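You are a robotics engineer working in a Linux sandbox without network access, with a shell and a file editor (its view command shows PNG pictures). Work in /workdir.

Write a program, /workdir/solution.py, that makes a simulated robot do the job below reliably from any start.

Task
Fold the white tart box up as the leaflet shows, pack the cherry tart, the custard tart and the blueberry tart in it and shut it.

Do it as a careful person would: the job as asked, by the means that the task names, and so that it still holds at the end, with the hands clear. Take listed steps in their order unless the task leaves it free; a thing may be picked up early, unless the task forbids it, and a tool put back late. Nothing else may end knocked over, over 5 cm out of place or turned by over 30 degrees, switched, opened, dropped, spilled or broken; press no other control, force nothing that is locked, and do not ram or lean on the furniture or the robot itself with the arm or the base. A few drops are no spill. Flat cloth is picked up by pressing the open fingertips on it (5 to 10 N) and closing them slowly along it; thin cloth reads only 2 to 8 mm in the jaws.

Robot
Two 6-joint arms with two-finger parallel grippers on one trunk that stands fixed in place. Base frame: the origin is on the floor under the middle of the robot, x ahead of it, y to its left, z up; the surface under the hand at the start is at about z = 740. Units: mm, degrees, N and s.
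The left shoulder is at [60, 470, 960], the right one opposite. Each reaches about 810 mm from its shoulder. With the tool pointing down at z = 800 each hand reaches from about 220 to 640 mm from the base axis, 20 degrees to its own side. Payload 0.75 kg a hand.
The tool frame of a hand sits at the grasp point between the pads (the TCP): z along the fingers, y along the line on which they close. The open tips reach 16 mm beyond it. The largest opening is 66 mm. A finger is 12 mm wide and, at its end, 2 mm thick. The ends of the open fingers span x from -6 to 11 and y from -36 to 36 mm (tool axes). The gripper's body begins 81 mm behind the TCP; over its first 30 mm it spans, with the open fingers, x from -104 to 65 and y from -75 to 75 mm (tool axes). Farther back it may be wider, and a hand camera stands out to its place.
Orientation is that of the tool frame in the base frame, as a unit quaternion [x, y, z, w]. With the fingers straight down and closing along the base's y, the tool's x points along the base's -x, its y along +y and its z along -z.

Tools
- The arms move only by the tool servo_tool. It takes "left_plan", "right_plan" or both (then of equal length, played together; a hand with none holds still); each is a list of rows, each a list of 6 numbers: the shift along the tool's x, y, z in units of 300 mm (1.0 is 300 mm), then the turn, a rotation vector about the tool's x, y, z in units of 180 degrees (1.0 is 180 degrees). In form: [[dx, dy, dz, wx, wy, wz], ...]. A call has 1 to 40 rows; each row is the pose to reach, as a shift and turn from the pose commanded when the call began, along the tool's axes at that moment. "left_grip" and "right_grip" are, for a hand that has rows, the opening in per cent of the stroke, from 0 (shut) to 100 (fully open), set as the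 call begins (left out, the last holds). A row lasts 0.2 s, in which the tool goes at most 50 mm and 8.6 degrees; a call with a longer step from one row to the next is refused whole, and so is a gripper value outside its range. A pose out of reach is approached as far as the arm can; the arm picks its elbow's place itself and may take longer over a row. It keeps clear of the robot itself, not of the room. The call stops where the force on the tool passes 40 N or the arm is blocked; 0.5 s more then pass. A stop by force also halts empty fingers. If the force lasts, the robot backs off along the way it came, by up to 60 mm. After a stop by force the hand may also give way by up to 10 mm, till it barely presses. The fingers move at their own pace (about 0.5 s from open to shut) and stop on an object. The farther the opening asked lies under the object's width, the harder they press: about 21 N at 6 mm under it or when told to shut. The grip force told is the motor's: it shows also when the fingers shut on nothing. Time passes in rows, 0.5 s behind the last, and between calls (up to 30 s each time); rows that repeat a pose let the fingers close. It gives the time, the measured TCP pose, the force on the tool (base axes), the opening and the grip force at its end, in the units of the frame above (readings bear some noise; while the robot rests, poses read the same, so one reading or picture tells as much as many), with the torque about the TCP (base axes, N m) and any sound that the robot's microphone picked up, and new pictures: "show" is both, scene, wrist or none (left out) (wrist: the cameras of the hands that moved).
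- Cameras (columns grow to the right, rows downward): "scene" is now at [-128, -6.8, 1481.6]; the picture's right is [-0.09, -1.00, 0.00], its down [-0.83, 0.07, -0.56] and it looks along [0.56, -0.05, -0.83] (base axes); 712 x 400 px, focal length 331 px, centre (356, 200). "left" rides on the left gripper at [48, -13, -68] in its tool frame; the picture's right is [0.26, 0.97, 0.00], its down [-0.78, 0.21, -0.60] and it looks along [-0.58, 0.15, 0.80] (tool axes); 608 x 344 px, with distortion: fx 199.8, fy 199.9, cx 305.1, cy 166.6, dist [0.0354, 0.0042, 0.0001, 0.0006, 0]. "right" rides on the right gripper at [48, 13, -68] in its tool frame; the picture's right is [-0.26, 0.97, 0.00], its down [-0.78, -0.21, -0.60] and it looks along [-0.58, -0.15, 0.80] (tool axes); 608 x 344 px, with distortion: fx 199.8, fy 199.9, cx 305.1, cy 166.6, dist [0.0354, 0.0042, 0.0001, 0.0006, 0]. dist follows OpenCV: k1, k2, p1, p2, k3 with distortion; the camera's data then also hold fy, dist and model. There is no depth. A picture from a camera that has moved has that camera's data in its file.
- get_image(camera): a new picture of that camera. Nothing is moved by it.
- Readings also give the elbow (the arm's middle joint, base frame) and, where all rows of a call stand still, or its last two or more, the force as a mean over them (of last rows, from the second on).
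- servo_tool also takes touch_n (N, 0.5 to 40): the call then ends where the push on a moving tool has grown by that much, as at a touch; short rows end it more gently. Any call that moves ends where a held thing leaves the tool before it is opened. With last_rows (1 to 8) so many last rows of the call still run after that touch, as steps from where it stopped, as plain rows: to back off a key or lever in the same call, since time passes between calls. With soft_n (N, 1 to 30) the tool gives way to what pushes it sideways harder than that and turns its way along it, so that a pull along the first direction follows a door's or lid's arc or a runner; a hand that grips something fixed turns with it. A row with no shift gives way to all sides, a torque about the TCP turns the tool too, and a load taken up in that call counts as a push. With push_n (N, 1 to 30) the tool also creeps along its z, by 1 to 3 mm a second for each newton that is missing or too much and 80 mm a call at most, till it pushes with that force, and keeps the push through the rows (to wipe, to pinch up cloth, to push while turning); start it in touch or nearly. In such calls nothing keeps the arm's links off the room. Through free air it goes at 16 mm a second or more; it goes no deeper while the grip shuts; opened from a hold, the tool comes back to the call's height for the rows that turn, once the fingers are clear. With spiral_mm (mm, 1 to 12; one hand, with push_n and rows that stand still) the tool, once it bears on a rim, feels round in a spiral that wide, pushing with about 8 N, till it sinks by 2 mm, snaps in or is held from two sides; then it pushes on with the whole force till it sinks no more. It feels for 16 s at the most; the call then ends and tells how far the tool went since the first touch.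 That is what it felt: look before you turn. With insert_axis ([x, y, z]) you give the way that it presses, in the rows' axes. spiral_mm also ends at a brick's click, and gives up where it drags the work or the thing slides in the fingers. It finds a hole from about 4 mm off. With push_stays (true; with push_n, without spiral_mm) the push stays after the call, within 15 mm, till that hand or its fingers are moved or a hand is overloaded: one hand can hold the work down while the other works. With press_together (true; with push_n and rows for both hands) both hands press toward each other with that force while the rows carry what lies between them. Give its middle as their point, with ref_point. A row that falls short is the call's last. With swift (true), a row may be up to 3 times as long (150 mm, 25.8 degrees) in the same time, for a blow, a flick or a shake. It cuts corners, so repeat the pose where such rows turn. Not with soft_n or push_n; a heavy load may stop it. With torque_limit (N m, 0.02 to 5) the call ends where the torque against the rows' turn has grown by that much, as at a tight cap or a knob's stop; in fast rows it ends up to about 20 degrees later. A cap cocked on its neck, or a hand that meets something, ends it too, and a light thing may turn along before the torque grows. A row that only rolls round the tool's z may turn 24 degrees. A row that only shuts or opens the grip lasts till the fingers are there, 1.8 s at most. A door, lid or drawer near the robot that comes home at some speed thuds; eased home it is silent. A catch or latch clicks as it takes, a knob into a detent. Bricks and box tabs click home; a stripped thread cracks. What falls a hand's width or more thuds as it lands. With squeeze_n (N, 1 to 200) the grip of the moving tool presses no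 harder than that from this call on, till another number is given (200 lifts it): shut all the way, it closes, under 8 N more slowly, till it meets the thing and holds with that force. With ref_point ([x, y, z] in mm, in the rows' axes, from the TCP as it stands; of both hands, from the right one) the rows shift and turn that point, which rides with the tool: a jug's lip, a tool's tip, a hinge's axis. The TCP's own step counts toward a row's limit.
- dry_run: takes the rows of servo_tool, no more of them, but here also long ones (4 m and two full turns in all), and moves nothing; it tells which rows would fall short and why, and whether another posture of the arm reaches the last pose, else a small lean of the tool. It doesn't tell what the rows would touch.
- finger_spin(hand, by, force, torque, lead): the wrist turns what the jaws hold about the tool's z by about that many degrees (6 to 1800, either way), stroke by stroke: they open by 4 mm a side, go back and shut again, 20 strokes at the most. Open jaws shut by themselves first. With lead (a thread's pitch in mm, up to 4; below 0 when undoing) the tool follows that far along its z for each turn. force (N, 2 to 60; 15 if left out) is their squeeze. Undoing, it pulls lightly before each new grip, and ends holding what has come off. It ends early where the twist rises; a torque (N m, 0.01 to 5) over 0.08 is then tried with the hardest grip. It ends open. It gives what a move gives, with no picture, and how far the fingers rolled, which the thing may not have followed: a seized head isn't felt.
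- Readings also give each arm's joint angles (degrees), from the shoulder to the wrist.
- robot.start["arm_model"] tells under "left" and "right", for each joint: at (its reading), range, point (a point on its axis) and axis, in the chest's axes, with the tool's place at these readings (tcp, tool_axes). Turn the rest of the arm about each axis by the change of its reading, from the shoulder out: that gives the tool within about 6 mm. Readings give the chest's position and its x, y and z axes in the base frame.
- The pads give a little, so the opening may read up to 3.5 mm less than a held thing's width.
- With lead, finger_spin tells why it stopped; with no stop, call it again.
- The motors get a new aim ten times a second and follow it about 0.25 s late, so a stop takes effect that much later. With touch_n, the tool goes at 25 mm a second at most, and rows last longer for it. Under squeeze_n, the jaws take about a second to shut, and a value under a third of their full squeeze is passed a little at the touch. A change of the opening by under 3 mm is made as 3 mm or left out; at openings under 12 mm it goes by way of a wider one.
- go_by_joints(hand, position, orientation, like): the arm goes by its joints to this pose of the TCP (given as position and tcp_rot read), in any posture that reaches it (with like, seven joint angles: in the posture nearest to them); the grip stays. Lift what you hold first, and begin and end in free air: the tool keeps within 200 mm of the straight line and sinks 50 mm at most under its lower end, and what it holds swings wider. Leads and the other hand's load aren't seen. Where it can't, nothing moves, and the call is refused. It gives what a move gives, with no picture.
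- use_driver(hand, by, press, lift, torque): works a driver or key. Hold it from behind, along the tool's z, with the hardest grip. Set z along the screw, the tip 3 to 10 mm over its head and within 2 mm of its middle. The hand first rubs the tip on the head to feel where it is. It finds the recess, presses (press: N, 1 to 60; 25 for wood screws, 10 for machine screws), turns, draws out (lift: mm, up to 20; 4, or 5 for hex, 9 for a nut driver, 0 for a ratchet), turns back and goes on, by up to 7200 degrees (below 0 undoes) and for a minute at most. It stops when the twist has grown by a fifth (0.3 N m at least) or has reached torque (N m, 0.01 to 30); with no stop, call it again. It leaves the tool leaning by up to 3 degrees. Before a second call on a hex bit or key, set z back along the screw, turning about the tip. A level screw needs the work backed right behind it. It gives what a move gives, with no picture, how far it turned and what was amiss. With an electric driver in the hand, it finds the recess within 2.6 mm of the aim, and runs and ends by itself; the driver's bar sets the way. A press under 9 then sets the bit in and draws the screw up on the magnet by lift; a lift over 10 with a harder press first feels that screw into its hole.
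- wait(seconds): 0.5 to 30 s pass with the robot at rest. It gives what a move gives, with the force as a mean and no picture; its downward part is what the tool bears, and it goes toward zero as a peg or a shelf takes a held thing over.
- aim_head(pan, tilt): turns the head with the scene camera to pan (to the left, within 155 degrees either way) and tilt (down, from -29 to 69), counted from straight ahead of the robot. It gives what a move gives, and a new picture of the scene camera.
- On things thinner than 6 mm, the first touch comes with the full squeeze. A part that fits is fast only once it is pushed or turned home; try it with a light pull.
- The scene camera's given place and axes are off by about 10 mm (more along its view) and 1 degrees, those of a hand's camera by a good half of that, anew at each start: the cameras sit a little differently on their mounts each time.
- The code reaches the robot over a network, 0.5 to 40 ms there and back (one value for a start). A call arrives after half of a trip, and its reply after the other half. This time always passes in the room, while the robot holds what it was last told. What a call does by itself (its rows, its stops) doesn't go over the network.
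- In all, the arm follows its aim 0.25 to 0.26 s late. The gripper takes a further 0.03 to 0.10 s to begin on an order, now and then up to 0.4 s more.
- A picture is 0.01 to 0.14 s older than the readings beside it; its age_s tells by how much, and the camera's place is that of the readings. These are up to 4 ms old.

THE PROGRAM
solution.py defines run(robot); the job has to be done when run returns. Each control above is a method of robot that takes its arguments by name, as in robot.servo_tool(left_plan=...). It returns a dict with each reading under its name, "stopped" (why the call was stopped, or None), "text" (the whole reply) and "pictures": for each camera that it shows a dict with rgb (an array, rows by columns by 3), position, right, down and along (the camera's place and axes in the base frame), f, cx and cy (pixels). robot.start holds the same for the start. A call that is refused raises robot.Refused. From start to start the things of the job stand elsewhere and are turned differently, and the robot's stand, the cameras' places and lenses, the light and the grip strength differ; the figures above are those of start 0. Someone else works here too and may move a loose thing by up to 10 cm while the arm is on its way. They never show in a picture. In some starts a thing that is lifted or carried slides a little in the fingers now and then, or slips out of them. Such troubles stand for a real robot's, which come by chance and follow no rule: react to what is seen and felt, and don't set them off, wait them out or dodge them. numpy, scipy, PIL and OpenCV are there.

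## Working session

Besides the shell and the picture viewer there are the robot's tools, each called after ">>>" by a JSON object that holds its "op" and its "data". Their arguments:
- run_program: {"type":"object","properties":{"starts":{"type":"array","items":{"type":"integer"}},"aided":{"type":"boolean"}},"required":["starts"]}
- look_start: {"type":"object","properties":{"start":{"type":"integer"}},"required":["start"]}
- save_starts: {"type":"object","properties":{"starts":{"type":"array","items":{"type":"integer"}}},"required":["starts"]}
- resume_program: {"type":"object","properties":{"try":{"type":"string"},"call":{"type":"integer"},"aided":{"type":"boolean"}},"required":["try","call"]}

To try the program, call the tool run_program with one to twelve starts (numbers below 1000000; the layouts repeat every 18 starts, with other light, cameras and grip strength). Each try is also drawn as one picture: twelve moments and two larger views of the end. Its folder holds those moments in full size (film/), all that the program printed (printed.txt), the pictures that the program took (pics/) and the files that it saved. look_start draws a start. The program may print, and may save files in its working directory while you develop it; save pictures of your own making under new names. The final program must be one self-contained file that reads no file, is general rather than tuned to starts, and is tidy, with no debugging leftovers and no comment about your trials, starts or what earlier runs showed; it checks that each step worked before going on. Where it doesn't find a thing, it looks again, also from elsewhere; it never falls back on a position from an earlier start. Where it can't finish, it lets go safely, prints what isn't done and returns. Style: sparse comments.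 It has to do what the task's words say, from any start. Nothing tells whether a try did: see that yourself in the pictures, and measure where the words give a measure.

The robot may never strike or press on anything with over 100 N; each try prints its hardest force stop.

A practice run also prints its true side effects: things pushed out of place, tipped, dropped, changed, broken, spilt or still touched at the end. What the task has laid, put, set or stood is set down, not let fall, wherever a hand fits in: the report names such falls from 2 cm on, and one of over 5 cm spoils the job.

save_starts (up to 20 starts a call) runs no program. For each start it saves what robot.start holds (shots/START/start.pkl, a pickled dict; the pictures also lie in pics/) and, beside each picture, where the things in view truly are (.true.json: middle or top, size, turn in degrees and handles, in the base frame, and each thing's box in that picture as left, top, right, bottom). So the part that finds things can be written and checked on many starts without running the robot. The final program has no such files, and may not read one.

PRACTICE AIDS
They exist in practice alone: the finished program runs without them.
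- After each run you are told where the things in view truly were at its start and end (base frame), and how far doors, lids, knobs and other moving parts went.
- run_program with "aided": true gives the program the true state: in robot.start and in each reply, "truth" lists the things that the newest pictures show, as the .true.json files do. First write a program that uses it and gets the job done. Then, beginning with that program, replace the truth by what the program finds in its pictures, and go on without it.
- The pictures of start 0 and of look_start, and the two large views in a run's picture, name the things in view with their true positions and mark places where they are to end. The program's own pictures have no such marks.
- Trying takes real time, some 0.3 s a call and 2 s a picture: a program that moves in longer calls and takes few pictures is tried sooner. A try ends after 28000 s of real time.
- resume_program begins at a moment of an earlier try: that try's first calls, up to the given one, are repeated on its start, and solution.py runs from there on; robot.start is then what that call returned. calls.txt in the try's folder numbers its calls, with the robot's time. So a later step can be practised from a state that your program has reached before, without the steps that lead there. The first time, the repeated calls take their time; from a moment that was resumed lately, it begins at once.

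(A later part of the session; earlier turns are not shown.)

```bash
cd /workdir; ls; wc -l src/*.py; cat work/mk.sh; cat src/a_base.py
```

```text
__pycache__
old
pics
runs
shots
solution.py
src
start0
work
  401 src/a_base.py
   91 src/b_box.py
  393 src/c_see.py
  302 src/d_plan.py
   40 src/dev.py
  719 src/e_job.py
    1 src/s.py
   79 src/x1.py
 2026 total
cd /workdir; cat src/a_base.py src/b_box.py src/c_see.py src/d_plan.py src/e_job.py src/dev.py src/x1.py src/s.py > solution.py
if [ -n "$1" ]; then python3 -c "
import pickle,base64
print('STATE=(%r,$2)'%base64.b64encode(pickle.load(open('runs/$1/marks.pkl','rb'))[$2]))" >> solution.py; fi
python3 -m py_compile solution.py
from functools import partial
from itertools import islice, product

import cv2
import numpy as np
from scipy.ndimage import map_coordinates
from scipy.optimize import least_squares
from scipy.spatial.transform import Rotation

rad, deg, norm = np.radians, np.degrees, np.linalg.norm
TABLE = 740.
SIGN = {'left': -1, 'right': 1}
OTHER = {'left': 'right', 'right': 'left'}
TIP = np.array([2.5, 0, 15.5])


class Failed(Exception):
    pass


# ---------------------------------------------------------------- poses

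def unit(v):
    return np.asarray(v, float) / norm(v)


def cos(a):
    return np.cos(rad(a))


def sin(a):
    return np.sin(rad(a))


def rx(a):
    return np.array([[1, 0, 0], [0, cos(a), -sin(a)], [0, sin(a), cos(a)]])


def ry(a):
    return np.array([[cos(a), 0, sin(a)], [0, 1, 0], [-sin(a), 0, cos(a)]])


def rz(a):
    return np.array([[cos(a), -sin(a), 0], [sin(a), cos(a), 0], [0, 0, 1]])


def rotv(v):
    return cv2.Rodrigues(rad(np.asarray(v, float)))[0]


def logr(R):
    return deg(Rotation.from_matrix(R).as_rotvec())


def pose(R=np.eye(3), p=(0, 0, 0)):
    T = np.eye(4)
    T[:3, :3], T[:3, 3] = R, p
    return T


def shift(*d):
    return pose(p=d)


def inv(T):
    return pose(T[:3, :3].T, -T[:3, :3].T @ T[:3, 3])


def tf(T, P):
    return np.asarray(P, float) @ T[:3, :3].T + T[:3, 3]


def place(R, p, at=TIP):
    """The pose with orientation R whose point `at` lies at p."""
    return pose(R, np.asarray(p, float) - R @ np.asarray(at, float))


def blend(A, B, t, at=TIP):
    R = A[:3, :3] @ rotv(logr(A[:3, :3].T @ B[:3, :3]) * t)
    return place(R, tf(A, at) * (1 - t) + tf(B, at) * t, at)


def apart(A, B, at=TIP):
    return norm(tf(A, at) - tf(B, at)), norm(logr(A[:3, :3].T @ B[:3, :3]))


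def flat_pose(x, y, yaw):
    return pose(rz(yaw), [x, y, TABLE])


def bearing(v):
    return deg(np.arctan2(v[1], v[0]))


def yaw_of(T):
    return bearing(T[:, 0])


def tilt_of(axis):
    return deg(np.arccos(np.clip(axis[2], -1, 1)))


def wrap(a):
    return (a + 180) % 360 - 180


DOWN = ry(180)


# ---------------------------------------------------------------- arms

Q_MIN = np.array([-175, -104, 2, -175, -105, -175])
Q_MAX = np.array([175, 70, 178, 175, 126, 175])
STIFFNESS = np.array([.75, 3.5, 3.6, .8, 1.9, .2])  # N m per degree


def shoulder(hand):
    return np.array([60, -470. * SIGN[hand], 960])


def chain(hand, q):
    """Tool pose, and a point and the axis of each joint."""
    s, p0 = SIGN[hand], shoulder(hand)
    R1 = rz(s * q[0])
    R2 = R1 @ ry(q[1])
    R3 = R2 @ ry(q[2])
    R4 = R3 @ rz(s * q[3])
    R5 = R4 @ ry(q[4])
    R6 = R5 @ rz(s * q[5])
    p1 = p0 + R2 @ [59.55, 0, 300]
    p2 = p1 + R3[:, 2] * 300
    axes = np.array([[0, 0, s], R1[:, 1], R2[:, 1], s * R3[:, 2], R4[:, 1], s * R5[:, 2]])
    return pose(R6, p2 + R6[:, 2] * 199.8), np.array([p0, p0, p1, p2, p2, p2]), axes


def fk(hand, q):
    return chain(hand, q)[0]


def ik(hand, T):
    s = SIGN[hand]
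    w = T[:3, 3] - T[:3, 2] * 199.8 - shoulder(hand)
    upper, kink = np.hypot(59.55, 300), np.arctan2(59.55, 300)
    c = (w @ w - upper ** 2 - 300 ** 2) / (600 * upper)
    if abs(c) > 1:
        return None
    bend = np.arccos(c)
    rise = np.arctan2(np.hypot(w[0], w[1]), w[2]) - np.arctan2(300 * np.sin(bend), upper + 300 * c)
    q1, q2, q3 = deg([np.arctan2(w[1], w[0]), rise - kink, bend + kink])
    M = (rz(q1) @ ry(q2 + q3)).T @ T[:3, :3]
    q4, q5, q6 = deg([np.arctan2(M[1, 2], M[0, 2]), np.arccos(np.clip(M[2, 2], -1, 1)),
                      np.arctan2(M[2, 1], -M[2, 0])])
    return np.array([s * q1, q2, q3, s * q4, q5, s * q6])


def joint_margin(hand, T):
    q = ik(hand, T)
    return -99 if q is None else min((q - Q_MIN).min(), (Q_MAX - q).min())


def gravity_torque(hand, q):
    T, P, A = chain(hand, q)
    masses = ((P[0] + P[2]) / 2, .8, 1), ((P[2] + P[3]) / 2, .8, 2), (tf(T, [-8, 0, -130]), .9, 5)
    return sum(m * (np.arange(6) <= last) * (A * np.cross(p - P, [0, 0, -.00981])).sum(1)
               for p, m, last in masses)


def read_pose(reply, hand):
    return pose(Rotation.from_quat(reply[hand + '_tcp_rot']).as_matrix(), reply[hand + '_position'])


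class Arm:
    """One arm: where it truly is, and what to command so that it gets to a goal."""

    def __init__(self, hand):
        self.hand = hand
        self.cal = np.zeros(18)  # joint offsets, sag per N m, camera mount
        # A joint trails its command by a constant, by its weight, and by friction.
        self.lag = np.c_[np.zeros(6), [0, .05, 0, 0, 0, 0], [.15, .5, .45, .15, .4, .25], [0, .04, .04, 0, 0, 0]]
        spread = ([.05, 0, .1, 0], [.2, .05, .2, .03], [.2, .08, .2, .05], [.1, .3, .1, 0], [.1, .3, .2, 0],
                  [.1, 0, .1, 0])
        self.lag_cov = np.array([np.diag(np.square(s)) for s in spread])
        self.sense = np.zeros(6)
        self.load, self.press, self.trim = np.zeros(6), 0, 0
        self.command = self.goal = None

    def read(self, reply):
        self.q = np.delete(reply[self.hand + '_joint angles'], 2).astype(float)
        told = read_pose(reply, self.hand)
        for _ in range(2):
            T, P, A = chain(self.hand, self.q)
            J = np.r_[np.cross(A, T[:3, 3] - P).T, A.T * 100]
            miss = np.r_[told[:3, 3] - T[:3, 3], 100 * rad(logr(told[:3, :3] @ T[:3, :3].T))]
            self.q += deg(np.linalg.solve(J.T @ J + np.eye(6) * 100, J.T @ miss))
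        self.width, self.grip_force = reply[self.hand + '_gripper_width'], reply[self.hand + '_finger_force']
        self.force = np.array(reply.get(self.hand + '_mean force', reply[self.hand + '_force']))

    def error(self, q, cal=None):
        cal = self.cal if cal is None else cal
        return cal[:6] + cal[6:12] * gravity_torque(self.hand, q)

    @property
    def pose(self):
        return fk(self.hand, self.q + self.error(self.q))

    def solve(self, T):
        q = ik(self.hand, T)
        if q is None:
            raise Failed('a pose is out of reach')
        return q - self.error(q)

    def lag_terms(self, q):
        G = gravity_torque(self.hand, q)
        return np.c_[np.ones(6), G, -self.sense, -self.sense * abs(G)]

    def give(self, q, load):
        """How far the joints yield to a force (load[:3]) exerted at a tool point (load[3:])."""
        T, P, A = chain(self.hand, q)
        return np.cross(A, tf(T, load[3:]) - P) @ load[:3] / 1000 / STIFFNESS

    def downward(self, q, strain):
        """The downward force that a strain of the joints amounts to."""
        T, P, A = chain(self.hand, q)
        J = np.r_[np.cross(A, T[:3, 3] - P).T / 1000, A.T * .1]
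        return -np.linalg.solve(J @ J.T + np.eye(6) * 1e-4, J @ (strain * STIFFNESS))[2]

    def commands(self, path, load, free):
        """Poses to command along a path, and the joints that end up sliding."""
        pressing = load[:3].any()
        loaded = pressing or self.load[:3].any()
        last = self.q if free else self.solve(self.goal)
        run, out = np.zeros(6), []
        for i, T in enumerate(path):
            q = self.solve(T)
            step, last, t = q - last, q, (i + 1) / len(path)
            self.sense = np.clip(self.sense * (.5 if pressing else .8) + step / (.1 if loaded else .07), -1, 1)
            run = np.where(run * step > 0, run + step, step)
            lag = self.lag_terms(q) * self.lag
            give = self.give(q, self.load) * (1 - t) + self.give(q, load) * t
            if pressing:
                # What is added against friction must neither lift the hand off nor trip the force stop.
                press, added = self.downward(q, give), -self.downward(q, lag[:, 2:].sum(1))
                excess = added - np.clip(added, -.15 * press, max(0, min(.25 * press, 27 - press)))
                give += self.give(q, np.r_[0, 0, excess, load[3:]])
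            out.append(fk(self.hand, q - lag.sum(1) + give))
        self.goal, self.load = path[-1], load
        lesson = abs(run) > .6, self.lag_terms(q), q - lag.sum(1)
        if not pressing:
            # Left on, what is added against friction would make the joints creep past the goal.
            out += [out[-1], fk(self.hand, q - lag[:, :2].sum(1))]
            self.sense = np.zeros(6)
        return out, lesson

    def learn(self, sliding, terms, commanded):
        seen = self.q - commanded
        for j in np.flatnonzero(sliding):
            P, h = self.lag_cov[j], terms[j]
            gain = P @ h / (h @ P @ h + .01)
            self.lag[j] += gain * np.clip(seen[j] - h @ self.lag[j], -.6, .6)
            P += np.diag([.0005, 0, .0005, 0]) - np.outer(gain, h @ P)


class Stopped(Failed):
    pass


def divide(start, path, step, turn, at=TIP, least=1):
    out = []
    for T in path:
        far, angle = apart(start, T, at)
        n = int(max(least, np.ceil(far / step - 1e-6), np.ceil(angle / turn - 1e-6)))
        out += [blend(start, T, (i + 1) / n, at) for i in range(n)]
        start = T
    return out


class Mover:
    def __init__(self, robot):
        self.robot = robot
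        self.arm = {hand: Arm(hand) for hand in SIGN}
        self.clicks = 0
        self.take(robot.start)

    def take(self, reply):
        self.clicks += str(reply.get('heard')).count('click')
        for arm in self.arm.values():
            arm.read(reply)
        return reply

    def wait(self, seconds):
        self.take(self.robot.wait(seconds=seconds))

    def anchor(self, hand):
        """Make the commanded pose known by commanding the present one."""
        arm = self.arm[hand]
        T = fk(hand, arm.q)
        self.take(self.robot.go_by_joints(hand=hand, position=T[:3, 3].tolist(),
                                          orientation=Rotation.from_matrix(T[:3, :3]).as_quat().tolist(),
                                          like=np.insert(arm.q, 2, 0).tolist()))
        arm.command, arm.goal, arm.load = T, arm.pose, np.zeros(6)

    def go(self, hand, *path, step=25, turn=6, rows=1, hold=0, free=True, grip=None, press=None, at=TIP,
           push=(0, 0), carrying=False, **options):
        """Lead the hand through true poses; press is a downward force at the tool point `at`."""
        arm = self.arm[hand]
        if press and arm.press:
            felt = norm(arm.force)
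            arm.trim = .8 * arm.trim + np.clip(felt, .85 * arm.press, 30) - felt
            arm.trim = np.clip(arm.trim, -.6 * press, .3 * press)
        elif press is not None:
            arm.trim = 0
        if press is not None:
            arm.press = press
        load = arm.load if press is None else np.r_[push, -press - arm.trim, at]
        free = free and not load[:3].any() and not arm.load[:3].any()
        if press:
            rows = max(rows, int(abs(arm.solve(path[-1]) - arm.solve(arm.goal)).max() / 5 / len(path)))
        commands, lesson = arm.commands(divide(arm.goal, path, step, turn, least=rows), load, free)
        plan = divide(arm.command, commands, 48, 8.3, at=(0, 0, 0)) + commands[-1:] * hold
        if grip is not None:
            options[hand + '_grip'] = float(np.clip(grip / .66, 0, 100))
        while plan:
            part, plan = plan[:40], plan[40:]
            steps = [inv(arm.command) @ T for T in part]
            options[hand + '_plan'] = [(D[:3, 3] / 300).tolist() + (logr(D[:3, :3]) / 180).tolist() for D in steps]
            reply = self.take(self.robot.servo_tool(**options))
            arm.command = read_pose(reply, hand) if reply['stopped'] else part[-1]
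            if reply['stopped']:
                other = self.arm[OTHER[hand]]
                other.command = read_pose(reply, other.hand)
                if other.press:
                    self.go(other.hand, other.goal)
            if 'left the tool' in (reply['stopped'] or '') and not carrying:
                nearest = np.argmin([sum(apart(arm.command, T)) for T in part])
                plan = divide(arm.command, part[nearest:] + plan, 48, 8.3, at=(0, 0, 0))
            elif reply['stopped'] or 'out of reach' in reply['text']:
                arm.command, arm.goal, arm.load, arm.press = read_pose(reply, hand), arm.pose, np.zeros(6), 0
                raise Stopped('the %s hand was stopped (%s)' % (hand, reply['stopped'] or 'out of reach'))
        if free and norm(arm.force) < 4:
            arm.learn(*lesson)

    def miss(self, hand, at=TIP):
        arm = self.arm[hand]
        return tf(arm.pose, at) - tf(arm.goal, at)

    def settle(self, hand, tolerance=.8):
        for _ in range(3):
            if norm(self.miss(hand)) > tolerance:
                self.go(hand, self.arm[hand].goal)

    def insist(self, hand, at=TIP, limit=12, tolerance=1.):
        """Push on until a tool point is where it should be, against what resists it."""
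        arm = self.arm[hand]
        goal, extra = arm.goal, np.zeros(3)
        for _ in range(4):
            miss = tf(goal, at) - tf(arm.pose, at)
            if norm(miss) < tolerance or norm(extra) > limit - .1:
                break
            extra += miss
            extra *= min(1, limit / norm(extra))
            self.go(hand, shift(*extra) @ goal, free=False, rows=2)

    def rise(self, hand, height, **options):
        """Go up, and toward the shoulder as far as the arm's reach asks for."""
        T = self.arm[hand].goal
        inward, up = unit(shoulder(hand)[:2] - T[:2, 3]), max(0, TABLE + height - tf(T, TIP)[2])
        for back in (0, 5, 10, 20, 35):
            above = shift(*inward * back, up) @ T
            if joint_margin(hand, above) > 0 and ik(hand, above)[2] > 22:
                break
        self.go(hand, above, **options)


# ---------------------------------------------------------------- clearance

def hand_blocks(hand, width):
    """The gripper as blocks (low corner, high corner) in the tool frame."""
    w, y = width / 2, 13 * SIGN[hand]
    blocks = [[(-37, -75, -108), (17, 75, -78)], [(-40, -35, -215), (30, 35, -108)],
              [(17, y - 22, -110), (65, y + 22, -66)], [(-118, -25, -145), (-37, 25, -95)]]
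    for back, front, half, thick in ((0, 15.5, 7, 5), (-16, 0, 13, 11), (-36, -16, 20, 18), (-78, -36, 28, 26)):
        blocks += [[(-half, w, back), (half, w + thick, front)], [(-half, -w - thick, back), (half, -w, front)]]
    return np.array(blocks, float)


GRID = np.stack(np.meshgrid(*[[0, .5, 1]] * 3), -1).reshape(-1, 1, 3)
DECK = np.array([[(-400, -605, 0), (185, 605, 833)]], float)


def block_points(blocks):
    return (blocks[:, 0] + GRID * (blocks[:, 1] - blocks[:, 0])).reshape(-1, 3)


def block_gap(blocks, points):
    outside = np.maximum(blocks[:, None, 0] - points, points - blocks[:, None, 1])
    return (norm(np.maximum(outside, 0), axis=-1) + np.minimum(outside.max(-1), 0)).min()


def forearm(hand, T):
    _, P, _ = chain(hand, ik(hand, T))
    return np.linspace(P[2], P[3], 8)
```

```bash
cd /workdir; cat src/b_box.py
```

```text
# ---------------------------------------------------------------- the box

# Blank frame: origin under the middle of the base, x to the front wall, y to the far side.
CARD = 3.


def mirrored(half):
    half = np.array(half, float)
    return np.vstack([half, half[::-1] * [1, -1]])


def make_panels():
    """name: (parent, crease frame with y outward, outline on the flat blank)"""
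    def crease(x, y, outward):
        return pose(rz(outward - 90), [x, y, CARD / 2])

    panels = {
        'base': (None, None, mirrored([(89.1, 84), (-89, 84)])),
        'front': ('base', crease(89.1, 0, 0), mirrored([(142.3, 85.2), (89.1, 85.2)])),
        'top': ('front', crease(142.3, 0, 0), mirrored([(149, 81.3), (142.3, 81.3)])),
        'inner': ('top', crease(149, 0, 0),
                  mirrored([(200, 27), (203, 30), (203, 61), (200, 64), (200, 78.6), (149, 81.3)])),
        'back': ('base', crease(-89, 0, 180), mirrored([(-89, 84), (-142, 84)])),
        'lid': ('back', crease(-142, 0, 180), mirrored([(-142, 79.4), (-310.4, 79.4)])),
        'flap': ('lid', crease(-310.4, 0, 180), mirrored([(-310.4, 75), (-356, 63.5)]))}
    side = np.array([(86.3, 84), (86.3, 137.2), (-86.3, 137.2), (-86.3, 84)])
    ear = np.array([(85.7, 87), (145.7, 87), (145.7, 125.3), (125.5, 135.1), (85.7, 135.1)])
    wing = np.array([(-148.5, 79.4), (-150, 87), (-158, 99.5), (-174, 112), (-197.5, 124.7), (-286.5, 124.7),
                     (-304, 79.4)])
    for name, s in (('near', -1), ('far', 1)):
        panels[name + ' side'] = ('base', crease(0, 84 * s, 90 * s), (side * [1, s])[::s])
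        panels[name + ' wing'] = ('lid', crease(-242, 79.4 * s, 90 * s), (wing * [1, s])[::s])
        for end, e in (('front', 1), ('back', -1)):
            panels['%s %s ear' % (name, end)] = (name + ' side', crease(85.7 * e, 111 * s, 90 - 90 * e),
                                                 (ear * [e, s])[::e * s])
    return panels


PANELS = make_panels()
CREASES = list(PANELS)[1:]
LOCKED = {'front': 90., 'top': 81., 'inner': 98., 'near side': 90., 'far side': 90., 'near front ear': 90.,
          'far front ear': 90.}


def length_of(name):
    _, crease, outline = PANELS[name]
    return tf(inv(crease), np.c_[outline, np.zeros(len(outline))])[:, 1].max()


def along_outline(outline, spacing):
    return np.vstack([np.linspace(a, b, int(norm(b - a) / spacing) + 1, endpoint=False)
                      for a, b in zip(outline, np.roll(outline, -1, 0))])


RIMS = {name: along_outline(np.c_[p[2], np.full(len(p[2]), CARD / 2)], 12) for name, p in PANELS.items()}


class Box:
    def __init__(self, base, angle=()):
        self.base = base
        self.angle = dict.fromkeys(CREASES, 0.)
        self.angle.update(angle)

    def slack(self):
        """By how much each crease may have moved by itself."""
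        locked = self.angle['inner'] > 85
        return np.array([.01 if abs(a) < 1 or locked and name in LOCKED else 2. for name, a in self.angle.items()])

    def frames(self):
        """For each panel, the pose that takes it from the flat blank to the room."""
        out = {'base': self.base}
        for name in CREASES:
            parent, crease, _ = PANELS[name]
            out[name] = out[parent] @ crease @ pose(rx(self.angle[name])) @ inv(crease)
        return out

    def crease(self, name):
        return self.frames()[PANELS[name][0]] @ PANELS[name][1]

    def corners(self):
        return [tf(F, np.c_[PANELS[name][2], np.full(len(PANELS[name][2]), CARD / 2)])
                for name, F in self.frames().items()]

    def rims(self, but=()):
        return np.vstack([tf(F, RIMS[name]) for name, F in self.frames().items() if name not in but])


def span(name, low, high):
    return [{name: angle} for angle in np.arange(low, high + 1, 4.)]
```

```bash
cd /workdir; cat src/c_see.py
```

```text
# ---------------------------------------------------------------- pictures

def told_pose(picture):
    u, _, vt = np.linalg.svd(np.c_[picture['right'], picture['down'], picture['along']])
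    return pose(u @ vt, picture['position'])


def nudge(x):
    return pose(rotv(x[3:]), x[:3])


def disc(radius):
    return cv2.getStructuringElement(cv2.MORPH_ELLIPSE, (2 * radius + 1,) * 2)


class View:
    """A picture and the pose of its camera, which is known within `slack` (mm, degrees)."""

    def __init__(self, picture, camera, slack):
        self.lens, self.camera, self.slack = picture, camera, np.repeat(slack, 3)
        rgb = cv2.GaussianBlur(np.float32(picture['rgb']), (0, 0), .6)
        total = rgb.sum(2) + 10
        tint, green = (rgb[..., 2] - rgb[..., 0]) / total, rgb[..., 1] / total - 1 / 3
        pale = (abs(tint + .025) < .07) & (abs(green) < .025)
        level = np.percentile(np.append(total[pale], 500), 93)
        self.rgb = rgb / np.median(np.vstack([rgb[pale & (total > .85 * level)], [level / 3] * 3]), 0)
        light = self.rgb.mean(2)
        self.tint = (self.rgb[..., 2] - self.rgb[..., 0]) / (3 * light + .05)
        self.table = (self.tint > .07) & (light > .2)
        dark = np.uint8((light < .42) & ~self.table)
        size = 1 if picture['f'] > 220 else 3
        self.hidden = cv2.dilate(cv2.morphologyEx(dark, cv2.MORPH_OPEN, disc(size)), disc(2)) > 0
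        self.card = (light > .42) & (abs(self.tint) < .06)
        self.floor = (self.tint < -.06) & (light > .2)

    def project(self, P):
        Q, lens = tf(inv(self.camera), P), self.lens
        x, y = np.moveaxis(Q[..., :2] / np.maximum(Q[..., 2:], 1), -1, 0)
        k1, k2, p1, p2, k3 = lens.get('dist', np.zeros(5))
        r2 = np.minimum(x * x + y * y, 9)
        d = 1 + r2 * (k1 + r2 * (k2 + r2 * k3))
        x, y = x * d + 2 * p1 * x * y + p2 * (r2 + 2 * x * x), y * d + p1 * (r2 + 2 * y * y) + 2 * p2 * x * y
        return np.stack([lens['f'] * x + lens['cx'], lens.get('fy', lens['f']) * y + lens['cy']], -1) - .5

    def sample(self, image, u, outside=0):
        return map_coordinates(np.float32(image), [u[..., 1], u[..., 0]], order=1, cval=outside)

    def overhead(self, image, grid, z=CARD):
        """An image redrawn as seen from above, for things at height z."""
        u = np.float32(self.project(np.dstack([grid.points, np.full(grid.shape, TABLE + z)])))
        return cv2.remap(np.float32(image), u[..., 0], u[..., 1], cv2.INTER_LINEAR)


class Grid:
    """Square cells on the table."""

    def __init__(self, centre, half, cell):
        steps = np.arange(-int(half / cell), int(half / cell) + 1) * cell
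        self.points = np.stack(np.meshgrid(steps, steps), -1) + np.asarray(centre, float)[:2]
        self.shape, self.cell = self.points.shape[:2], cell

    def index(self, P):
        return (np.asarray(P)[..., :2] - self.points[0, 0]) / self.cell

    def paint(self, polygons):
        mask = np.zeros(self.shape, np.uint8)
        for P in polygons:
            cv2.fillPoly(mask, [np.int32(self.index(P) * 16)], 1, shift=4)
        return mask

    def distance(self, mask):
        """How far each cell lies outside a mask; negative inside."""
        outside, inside = (cv2.distanceTransform(np.uint8(m), cv2.DIST_L2, 5) for m in (mask == 0, mask > 0))
        return np.clip(outside - inside, -999, 999) * self.cell

    def read(self, field, P):
        i = self.index(np.reshape(P, (-1, np.shape(P)[-1])))
        return map_coordinates(field, [i[:, 1], i[:, 0]], order=1, mode='nearest')


# ---------------------------------------------------------------- seeing the box

def make_marks():
    """Points along all panel rims: panel, place, outward direction, and whether the rim is a cut edge."""
    marks = []
    for i, (name, (_, _, outline)) in enumerate(PANELS.items()):
        creases = [c for n, (parent, c, _) in PANELS.items() if c is not None and name in (n, parent)]
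        for a, b in zip(outline, np.roll(outline, -1, 0)):
            out = unit([a[1] - b[1], b[0] - a[0], 0]) * -np.sign(cv2.contourArea(np.float32(outline), True))
            cut = not any(abs(tf(inv(c), [[*a, 0], [*b, 0]])[:, 1]).max() < 1 for c in creases)
            n = int(norm(b - a) / 6)
            marks += [(i, *(a + (b - a) * (k + .5) / n), CARD / 2, *out, cut) for k in range(n)]
    marks = np.array(marks)
    return marks[:, 0].astype(int), marks[:, 1:4], marks[:, 4:7], marks[:, 7] > 0


def make_borders(outline):
    """Lines (a, b, c) round a panel, with a x + b y + c positive outside."""
    hull = cv2.convexHull(np.float32(outline))[:, 0]
    out = np.array([unit(d[::-1] * [1, -1]) for d in np.roll(hull, -1, 0) - hull])
    return np.c_[out, -(out * hull).sum(1)]


def hangs_on(name, crease):
    return name is not None and (name == crease or hangs_on(PANELS[name][0], crease))


MARK_PANEL, MARK_PLACE, MARK_OUT, MARK_CUT = make_marks()
BORDERS = [make_borders(p[2]) for p in PANELS.values()]
MOVES = np.array([[hangs_on(name, crease) for crease in CREASES] for name in PANELS])


def first_hit(frames, eye, P, own):
    """How far beyond P the rays from the eye first meet a panel other than their own."""
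    ray = P - eye
    length, hit = norm(ray, axis=1), np.full(len(P), np.inf)
    for i, (F, border) in enumerate(zip(frames, BORDERS)):
        e, d = tf(inv(F), eye), ray @ F[:3, :3]
        t = (CARD / 2 - e[2]) / (d[:, 2] + 1e-9)
        inside = ((e[:2] + t[:, None] * d[:, :2]) @ border[:, :2].T + border[:, 2]).max(1) < .5
        hit = np.where(inside & (t > 0) & (own != i), np.minimum(hit, (t - 1) * length), hit)
    return hit


class Edges:
    """The rims that a view should show of a box, and how much of an edge there is at offsets across them."""

    def __init__(self, view, box, reach):
        frames, eye = np.array(list(box.frames().values())), view.camera[:3, 3]
        F = frames[MARK_PANEL]
        middle = np.einsum('nij,nj->ni', F[:, :3, :3], MARK_PLACE) + F[:, :3, 3]
        out = np.einsum('nij,nj->ni', F[:, :3, :3], MARK_OUT)
        face = F[:, :3, 2] * np.sign(((eye - middle) * F[:, :3, 2]).sum(1))[:, None] * CARD / 2
        P = middle + face
        u = view.project(P)
        slope = np.stack([view.project(P + d) - u for d in np.eye(3)], 1)
        along = np.einsum('ni,nij->nj', np.cross(out, face), slope)
        across = along[:, ::-1] * [1, -1] / (norm(along, axis=1, keepdims=True) + 1e-9)
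        across *= np.sign(np.einsum('ni,nij,nj->n', out, slope, across))[:, None]
        slope = np.einsum('nij,nj->ni', slope, across)
        scale = norm(slope, axis=1) + 1e-9
        cut = np.maximum(-2 * (face * slope).sum(1), 0) * MARK_CUT
        way = slope / scale[:, None] ** 2
        behind = first_hit(frames, eye, P + way * (cut + 2)[:, None], MARK_PANEL)
        on_card = behind < np.inf
        seen = ((first_hit(frames, eye, P, MARK_PANEL) > -4) & (MARK_CUT | ~on_card) & (behind > 7)
                & (tf(inv(view.camera), P)[:, 2] > 30) & (view.sample(view.hidden, u, 1) < .5))
        self.panel, self.points, self.slope = MARK_PANEL[seen], P[seen], slope[seen]
        self.weight = np.minimum(norm(along, axis=1)[seen], 1) ** .5
        self.offsets = np.arange(-reach, reach + .1, .5)
        u, across, cut, on_card = u[seen, None], across[seen, None], cut[seen, None], on_card[seen, None]

        def at(image, offset, outside=0):
            return view.sample(image, u + across * (self.offsets + offset)[..., None], outside)

        red = view.rgb[..., 0]
        step = at(red, -1) - at(red, 1)
        line = np.minimum(at(red, -1.5), at(red, cut + 1.5)) - at(red, cut / 2)
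        shade = abs(at(red, cut / 2 - 1) - at(red, cut / 2 + 1)) * (cut < 1.6) * np.where(cut > .4, .6, 1)
        clear = (at(view.hidden, -1, 1) + at(view.hidden, cut + 1, 1) < .5) * (1 - at(view.table, -2.5))
        ground = np.maximum(at(view.table, cut + 2.5), .8 * at(view.floor, cut + 2.5))
        self.strength = clear * np.where(on_card, np.maximum(line * (cut > .4), shade) / .12, step / .25 * ground)
        self.outline = ~on_card[:, 0]
        self.astray = at(view.table, -2.5)[:, len(self.offsets) // 2]
        self.spills = at(view.card, cut + 2.5)[:, len(self.offsets) // 2] * self.outline

    def score(self):
        return self.weight @ (np.clip(self.strength.max(1), 0, 1) - .3 - .7 * self.astray - .4 * self.spills)

    def nearest(self):
        """The offset of the best edge across each rim point, and the weight that it deserves."""
        s, rows = self.strength, np.arange(len(self.points))
        k = (np.minimum(s, 1 + s / 4) * (1 - .4 * (self.offsets / self.offsets[-1]) ** 2))[:, 1:-1].argmax(1) + 1
        before, peak, after = s[rows, k - 1], s[rows, k], s[rows, k + 1]
        offset = self.offsets[k] + np.clip(.25 * (before - after) / np.minimum(before - 2 * peak + after, -1e-6),
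                                           -.5, .5)
        good = (peak > .35) & (np.minimum(before, after) > .4 * peak)
        return offset, good * np.minimum(peak, 1) * self.weight * np.where(self.outline, 1, .6)


def fit(box, views, slack, reaches=(4, 3, 2, 2)):
    """Move the box, its creases and the cameras, each within its slack, until the rims lie on the pictures' edges.
    Gives what the pictures tell about these (an information matrix), and the share of the rims that were found."""
    slack = np.concatenate([slack] + [view.slack for view in views])
    moved, first = np.zeros(len(slack)), 3 + len(CREASES)
    for reach in reaches:
        rows, offsets, weights, expected = [], [], [], 1e-9
        creases = np.array([box.crease(name) for name in CREASES])
        for i, view in enumerate(views):
            edges = Edges(view, box, reach)
            g, P, C = edges.slope, edges.points, view.camera
            J = np.zeros((len(P), len(slack)))
            J[:, :2], J[:, 2] = g[:, :2], rad(np.cross(P - box.base[:3, 3], g)[:, 2])
            turns = np.cross(creases[:, :3, 0], P[:, None] - creases[:, :3, 3])
            J[:, 3:first] = rad((turns * g[:, None]).sum(2)) * MOVES[edges.panel]
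            J[:, first + 6 * i:first + 6 * i + 6] = -np.c_[g @ C[:3, :3], rad(np.cross(P - C[:3, 3], g) @ C[:3, :3])]
            offset, weight = edges.nearest()
            rows.append(J), offsets.append(offset), weights.append(weight)
            expected += (edges.weight * np.where(edges.outline, 1, .6)).sum()
        J, offsets, weights = np.vstack(rows), np.concatenate(offsets), np.concatenate(weights)
        x = np.zeros(len(slack))
        for spread in np.geomspace(reach / 2, max(.6, reach / 6), 5):
            w = weights / (1 + ((offsets - J @ x) / spread) ** 2) / max(1, reach / 4) ** 2
            told = J.T @ (J * w[:, None])
            x = np.linalg.solve(told + np.diag(slack ** -2.), J.T @ (w * offsets) - moved / slack ** 2)
        moved += x
        box.base = shift(x[0], x[1], 0) @ box.base @ pose(rz(x[2]))
        for name, turn in zip(CREASES, x[3:]):
            box.angle[name] += turn
        for view, change in zip(views, x[first:].reshape(-1, 6)):
            view.camera = view.camera @ nudge(change)
    return told, weights @ (abs(offsets - J @ x) < 1) / expected


def scan(box, views, guesses):
    """Set some creases to the guess that suits the pictures best."""
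    def score(guess):
        shape = Box(box.base, {**box.angle, **guess})
        return sum(Edges(view, shape, 1 if view.lens['f'] > 220 else 2.5).score() for view in views)

    box.angle.update(max(guesses, key=score))


def search(box, view, radius, turns):
    """The pose, within a radius and some turns, at which the box's silhouette suits the picture best."""
    cell, eye, start = 4, view.camera[:3, 3], box.base
    near, wide = Grid(start[:3, 3], 440, cell), Grid(start[:3, 3], 440 + radius, cell)
    contrast = view.overhead(1. * view.card - view.table, wide)
    found = []
    for turn in turns:
        box.base = start @ pose(rz(turn))
        shadows = [eye + (P - eye) * (eye[2] - TABLE - CARD) / np.maximum(eye[2] - P[:, 2:], 30)
                   for P in box.corners()]
        distance = near.distance(near.paint(shadows))
        match = cv2.matchTemplate(contrast, np.float32(-np.sign(distance) * (abs(distance) < 22)), cv2.TM_CCORR)
        _, best, _, place_ = cv2.minMaxLoc(match)
        found.append((best, turn, *(np.array(place_) - len(match) // 2) * cell))
    box.base = start
    _, turn, x, y = max(found)
    return shift(x, y, 0) @ start @ pose(rz(turn))


# ---------------------------------------------------------------- seeing the table and the tarts

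class Room:
    """The table top, and the leaflet that stands on it."""

    def __init__(self):
        self.grid = Grid((500, 50), 800, 5)
        self.outline = np.zeros((0, 2))
        self.obstacle, self.lean = np.full(self.grid.shape, 999.), np.zeros(3)

    def seen(self, view, image):
        return np.uint8(view.overhead(image, self.grid, 0) > .5) * (self.grid.points[..., 0] > 235)

    def add_table(self, view, box):
        grid = self.grid
        blank = grid.distance(grid.paint(box.corners()))
        blue = cv2.morphologyEx(self.seen(view, view.table), cv2.MORPH_OPEN, disc(3))
        labels = cv2.connectedComponents(np.uint8(blue | (blank < 25)))[1]
        joined = grid.points[(labels == labels.flat[blank.argmin()]) & (blue > 0)]
        self.outline = cv2.convexHull(np.float32(np.vstack([joined, box.base[:2, 3], self.outline])))[:, 0]
        self.edge = -grid.distance(grid.paint([self.outline]))

    def add_leaflet(self, view, box):
        grid = self.grid
        free = (self.edge > 0) & (grid.distance(grid.paint(box.corners())) > 12)
        other = cv2.morphologyEx(free * self.seen(view, ~view.table & ~view.hidden), cv2.MORPH_CLOSE, disc(1))
        other = cv2.morphologyEx(other, cv2.MORPH_OPEN, disc(8))
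        if other.any():
            ways = np.array([[cos(a), sin(a), 0] for a in range(-80, 81, 2)])
            depths = grid.points[other > 0] @ ways[:, :2].T
            self.lean = .4 * ways[(depths < depths.min(0) + 15).sum(0).argmax()]
            self.obstacle = grid.distance(other)

    def support(self, P):
        """How far the outermost of some points is from the table's edge."""
        return self.grid.read(self.edge, P).min()

    def gap(self, P):
        """How near some points come to the leaflet, which leans back from its foot."""
        P = np.reshape(P, (-1, 3))
        height = P[:, 2] - TABLE
        return np.maximum(self.grid.read(self.obstacle, P - height[:, None] * self.lean), height - 275).min()


TARTS = ('cherry', 'custard', 'blueberry')
UP = np.array([0, 0, 1.])
CIRCLE = np.array([[cos(a), sin(a), 0] for a in range(0, 360, 15)])
CRUST = 23.5 * CIRCLE + 6.5 * UP  # from the middle of the tart
CUP = np.vstack([19 * CIRCLE - 11 * UP, 22 * CIRCLE + 3 * UP])
# A tart stands, lies on its side, or lies upside down.
LIES = ([pose(p=11 * UP)] + [pose(rz(way) @ ry(66), 22 * UP) for way in range(0, 360, 15)] + [pose(ry(180), 11 * UP)])


def upright(tart):
    return tart[2, 2] > .9


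def crust_pattern(eye, tart, cell):
    """How a tart shows in an image redrawn from above: weights on its crust, and on what is round it."""
    grid = Grid(tart[:3, 3], 60, cell)

    def outside(points):
        P = tf(tart, points)
        shadow = eye + (P - eye) * (eye[2] - TABLE - 18) / (eye[2] - P[:, 2:])
        return grid.distance(grid.paint([cv2.convexHull(np.float32(shadow[:, :2]))[:, 0]]))

    distance = outside(CRUST)
    crust, around = (np.float32(np.clip(1 - abs(distance - middle) / 5, 0, 1)) for middle in (0, 9))
    if tf(inv(tart), eye)[2] < 0:
        cup = outside(CUP)
        return crust * (cup > 0), np.maximum(around, cup < -3)
    return crust, around


def likeliest_lie(view, warm, spot):
    """The pose of a tart near a spot that accounts for most crust, and how clear that crust is."""
    patch, guesses = view.overhead(warm, Grid(spot, 96, 1.5), 18), []
    for lie in LIES:
        crust, around = crust_pattern(view.camera[:3, 3], shift(*spot, TABLE) @ lie, 1.5)
        match = cv2.matchTemplate(patch, crust - .6 * around, cv2.TM_CCORR)
        _, total, _, index = cv2.minMaxLoc(match)
        tart = shift(*spot + (np.array(index) - len(match) // 2) * 1.5, TABLE) @ lie
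        guesses.append(((total - .12 * crust.sum()) * (1.2 if upright(lie) else 1), tart, total / (crust.sum() + 1)))
    return max(guesses, key=lambda guess: guess[0])[1:]


def find_tarts(view, grid, allowed):
    """Things with a rim of crust, the clearest first: (how clear, pose, colour of the filling)."""
    warm, eye = np.clip((view.rgb[..., 0] - view.rgb[..., 2] - .03) / .22, 0, 1), view.camera[:3, 3]
    crust, around = crust_pattern(eye, shift(*eye[:2], TABLE) @ LIES[0], grid.cell)
    rings = cv2.filter2D(view.overhead(warm, grid, 18), -1, crust / crust.sum() - around / around.sum(),
                         borderType=cv2.BORDER_CONSTANT)
    peaks = (rings > .05) & (rings == cv2.dilate(rings, disc(int(30 / grid.cell))))
    found = []
    for spot in islice(filter(allowed, grid.points[peaks][np.argsort(-rings[peaks])]), 10):
        tart, clear = likeliest_lie(view, warm, spot)
        filling = view.project(tf(tart, np.vstack([radius * CIRCLE + 8 * UP for radius in (6, 10, 14)])))
        if all(apart(tart, other, (0, 0, 0))[0] > 35 for _, other, _ in found):
            found.append((clear, tart, [np.median(view.sample(view.rgb[..., i], filling)) for i in range(3)]))
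    return sorted(found, key=lambda tart: -tart[0])


def kind_of(colour):
    _, green, blue = np.divide(colour, sum(colour) + 1e-6)
    return 'blueberry' if blue > .31 else 'custard' if green > .31 else 'cherry'


# ---------------------------------------------------------------- calibration

class Calibration:
    """Where the arms and cameras truly are, reckoned from their sights of the box."""
    ARM = np.r_[2, .7, .7, 3, 2, 2, [.2] * 6, 3.5, 3.5, 6, [.5] * 3]
    HEAD = np.array([10, 10, 18, 1, 1, 1.])

    def __init__(self, arms, start):
        self.arms, self.head = arms, np.zeros(6)
        self.mounts = {hand: inv(read_pose(start, hand)) @ told_pose(start['pictures'][hand]) for hand in arms}
        self.places, self.sights = [], []

    def joints(self, name, picture):
        return told_pose(picture) if name == 'scene' else ik(name, told_pose(picture) @ inv(self.mounts[name]))

    def camera(self, name, joints):
        if name == 'scene':
            return joints @ nudge(self.head)
        arm = self.arms[name]
        return fk(name, joints + arm.error(joints)) @ self.mounts[name] @ nudge(arm.cal[12:])

    def add(self, name, view, box, told):
        doubt = np.linalg.inv(told + np.diag(np.r_[[1e6] * 3, box.slack() ** -2., [1e-4] * 3, [1e-2] * 3]))[-6:, -6:]
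        doubt += np.diag(np.repeat([.5, .12] if name in self.arms else [.3, .02], 3) ** 2)
        self.sights.append((name, self.joints(name, view.lens), len(self.places) - 1, inv(view.camera) @ box.base,
                            np.linalg.cholesky(np.linalg.inv(doubt)).T))

    def solve(self):
        spread = np.r_[self.ARM, self.ARM, self.HEAD]

        def misses(x):
            self.arms['left'].cal, self.arms['right'].cal, self.head = x[:18], x[18:36], x[36:42]
            self.places = list(x[42:].reshape(-1, 3))
            out = [x[:42] / spread]
            for name, joints, k, seen, weight in self.sights:
                D = seen @ inv(flat_pose(*self.places[k])) @ self.camera(name, joints)
                miss = weight @ np.r_[D[:3, 3], deg(cv2.Rodrigues(D[:3, :3])[0][:, 0])]
                out.append(miss / (1 + miss @ miss / 20) ** .25)
            return np.concatenate(out)

        start = np.concatenate([self.arms['left'].cal, self.arms['right'].cal, self.head, *self.places])
        misses(least_squares(misses, start, method='lm', xtol=1e-5, ftol=1e-4).x)
```

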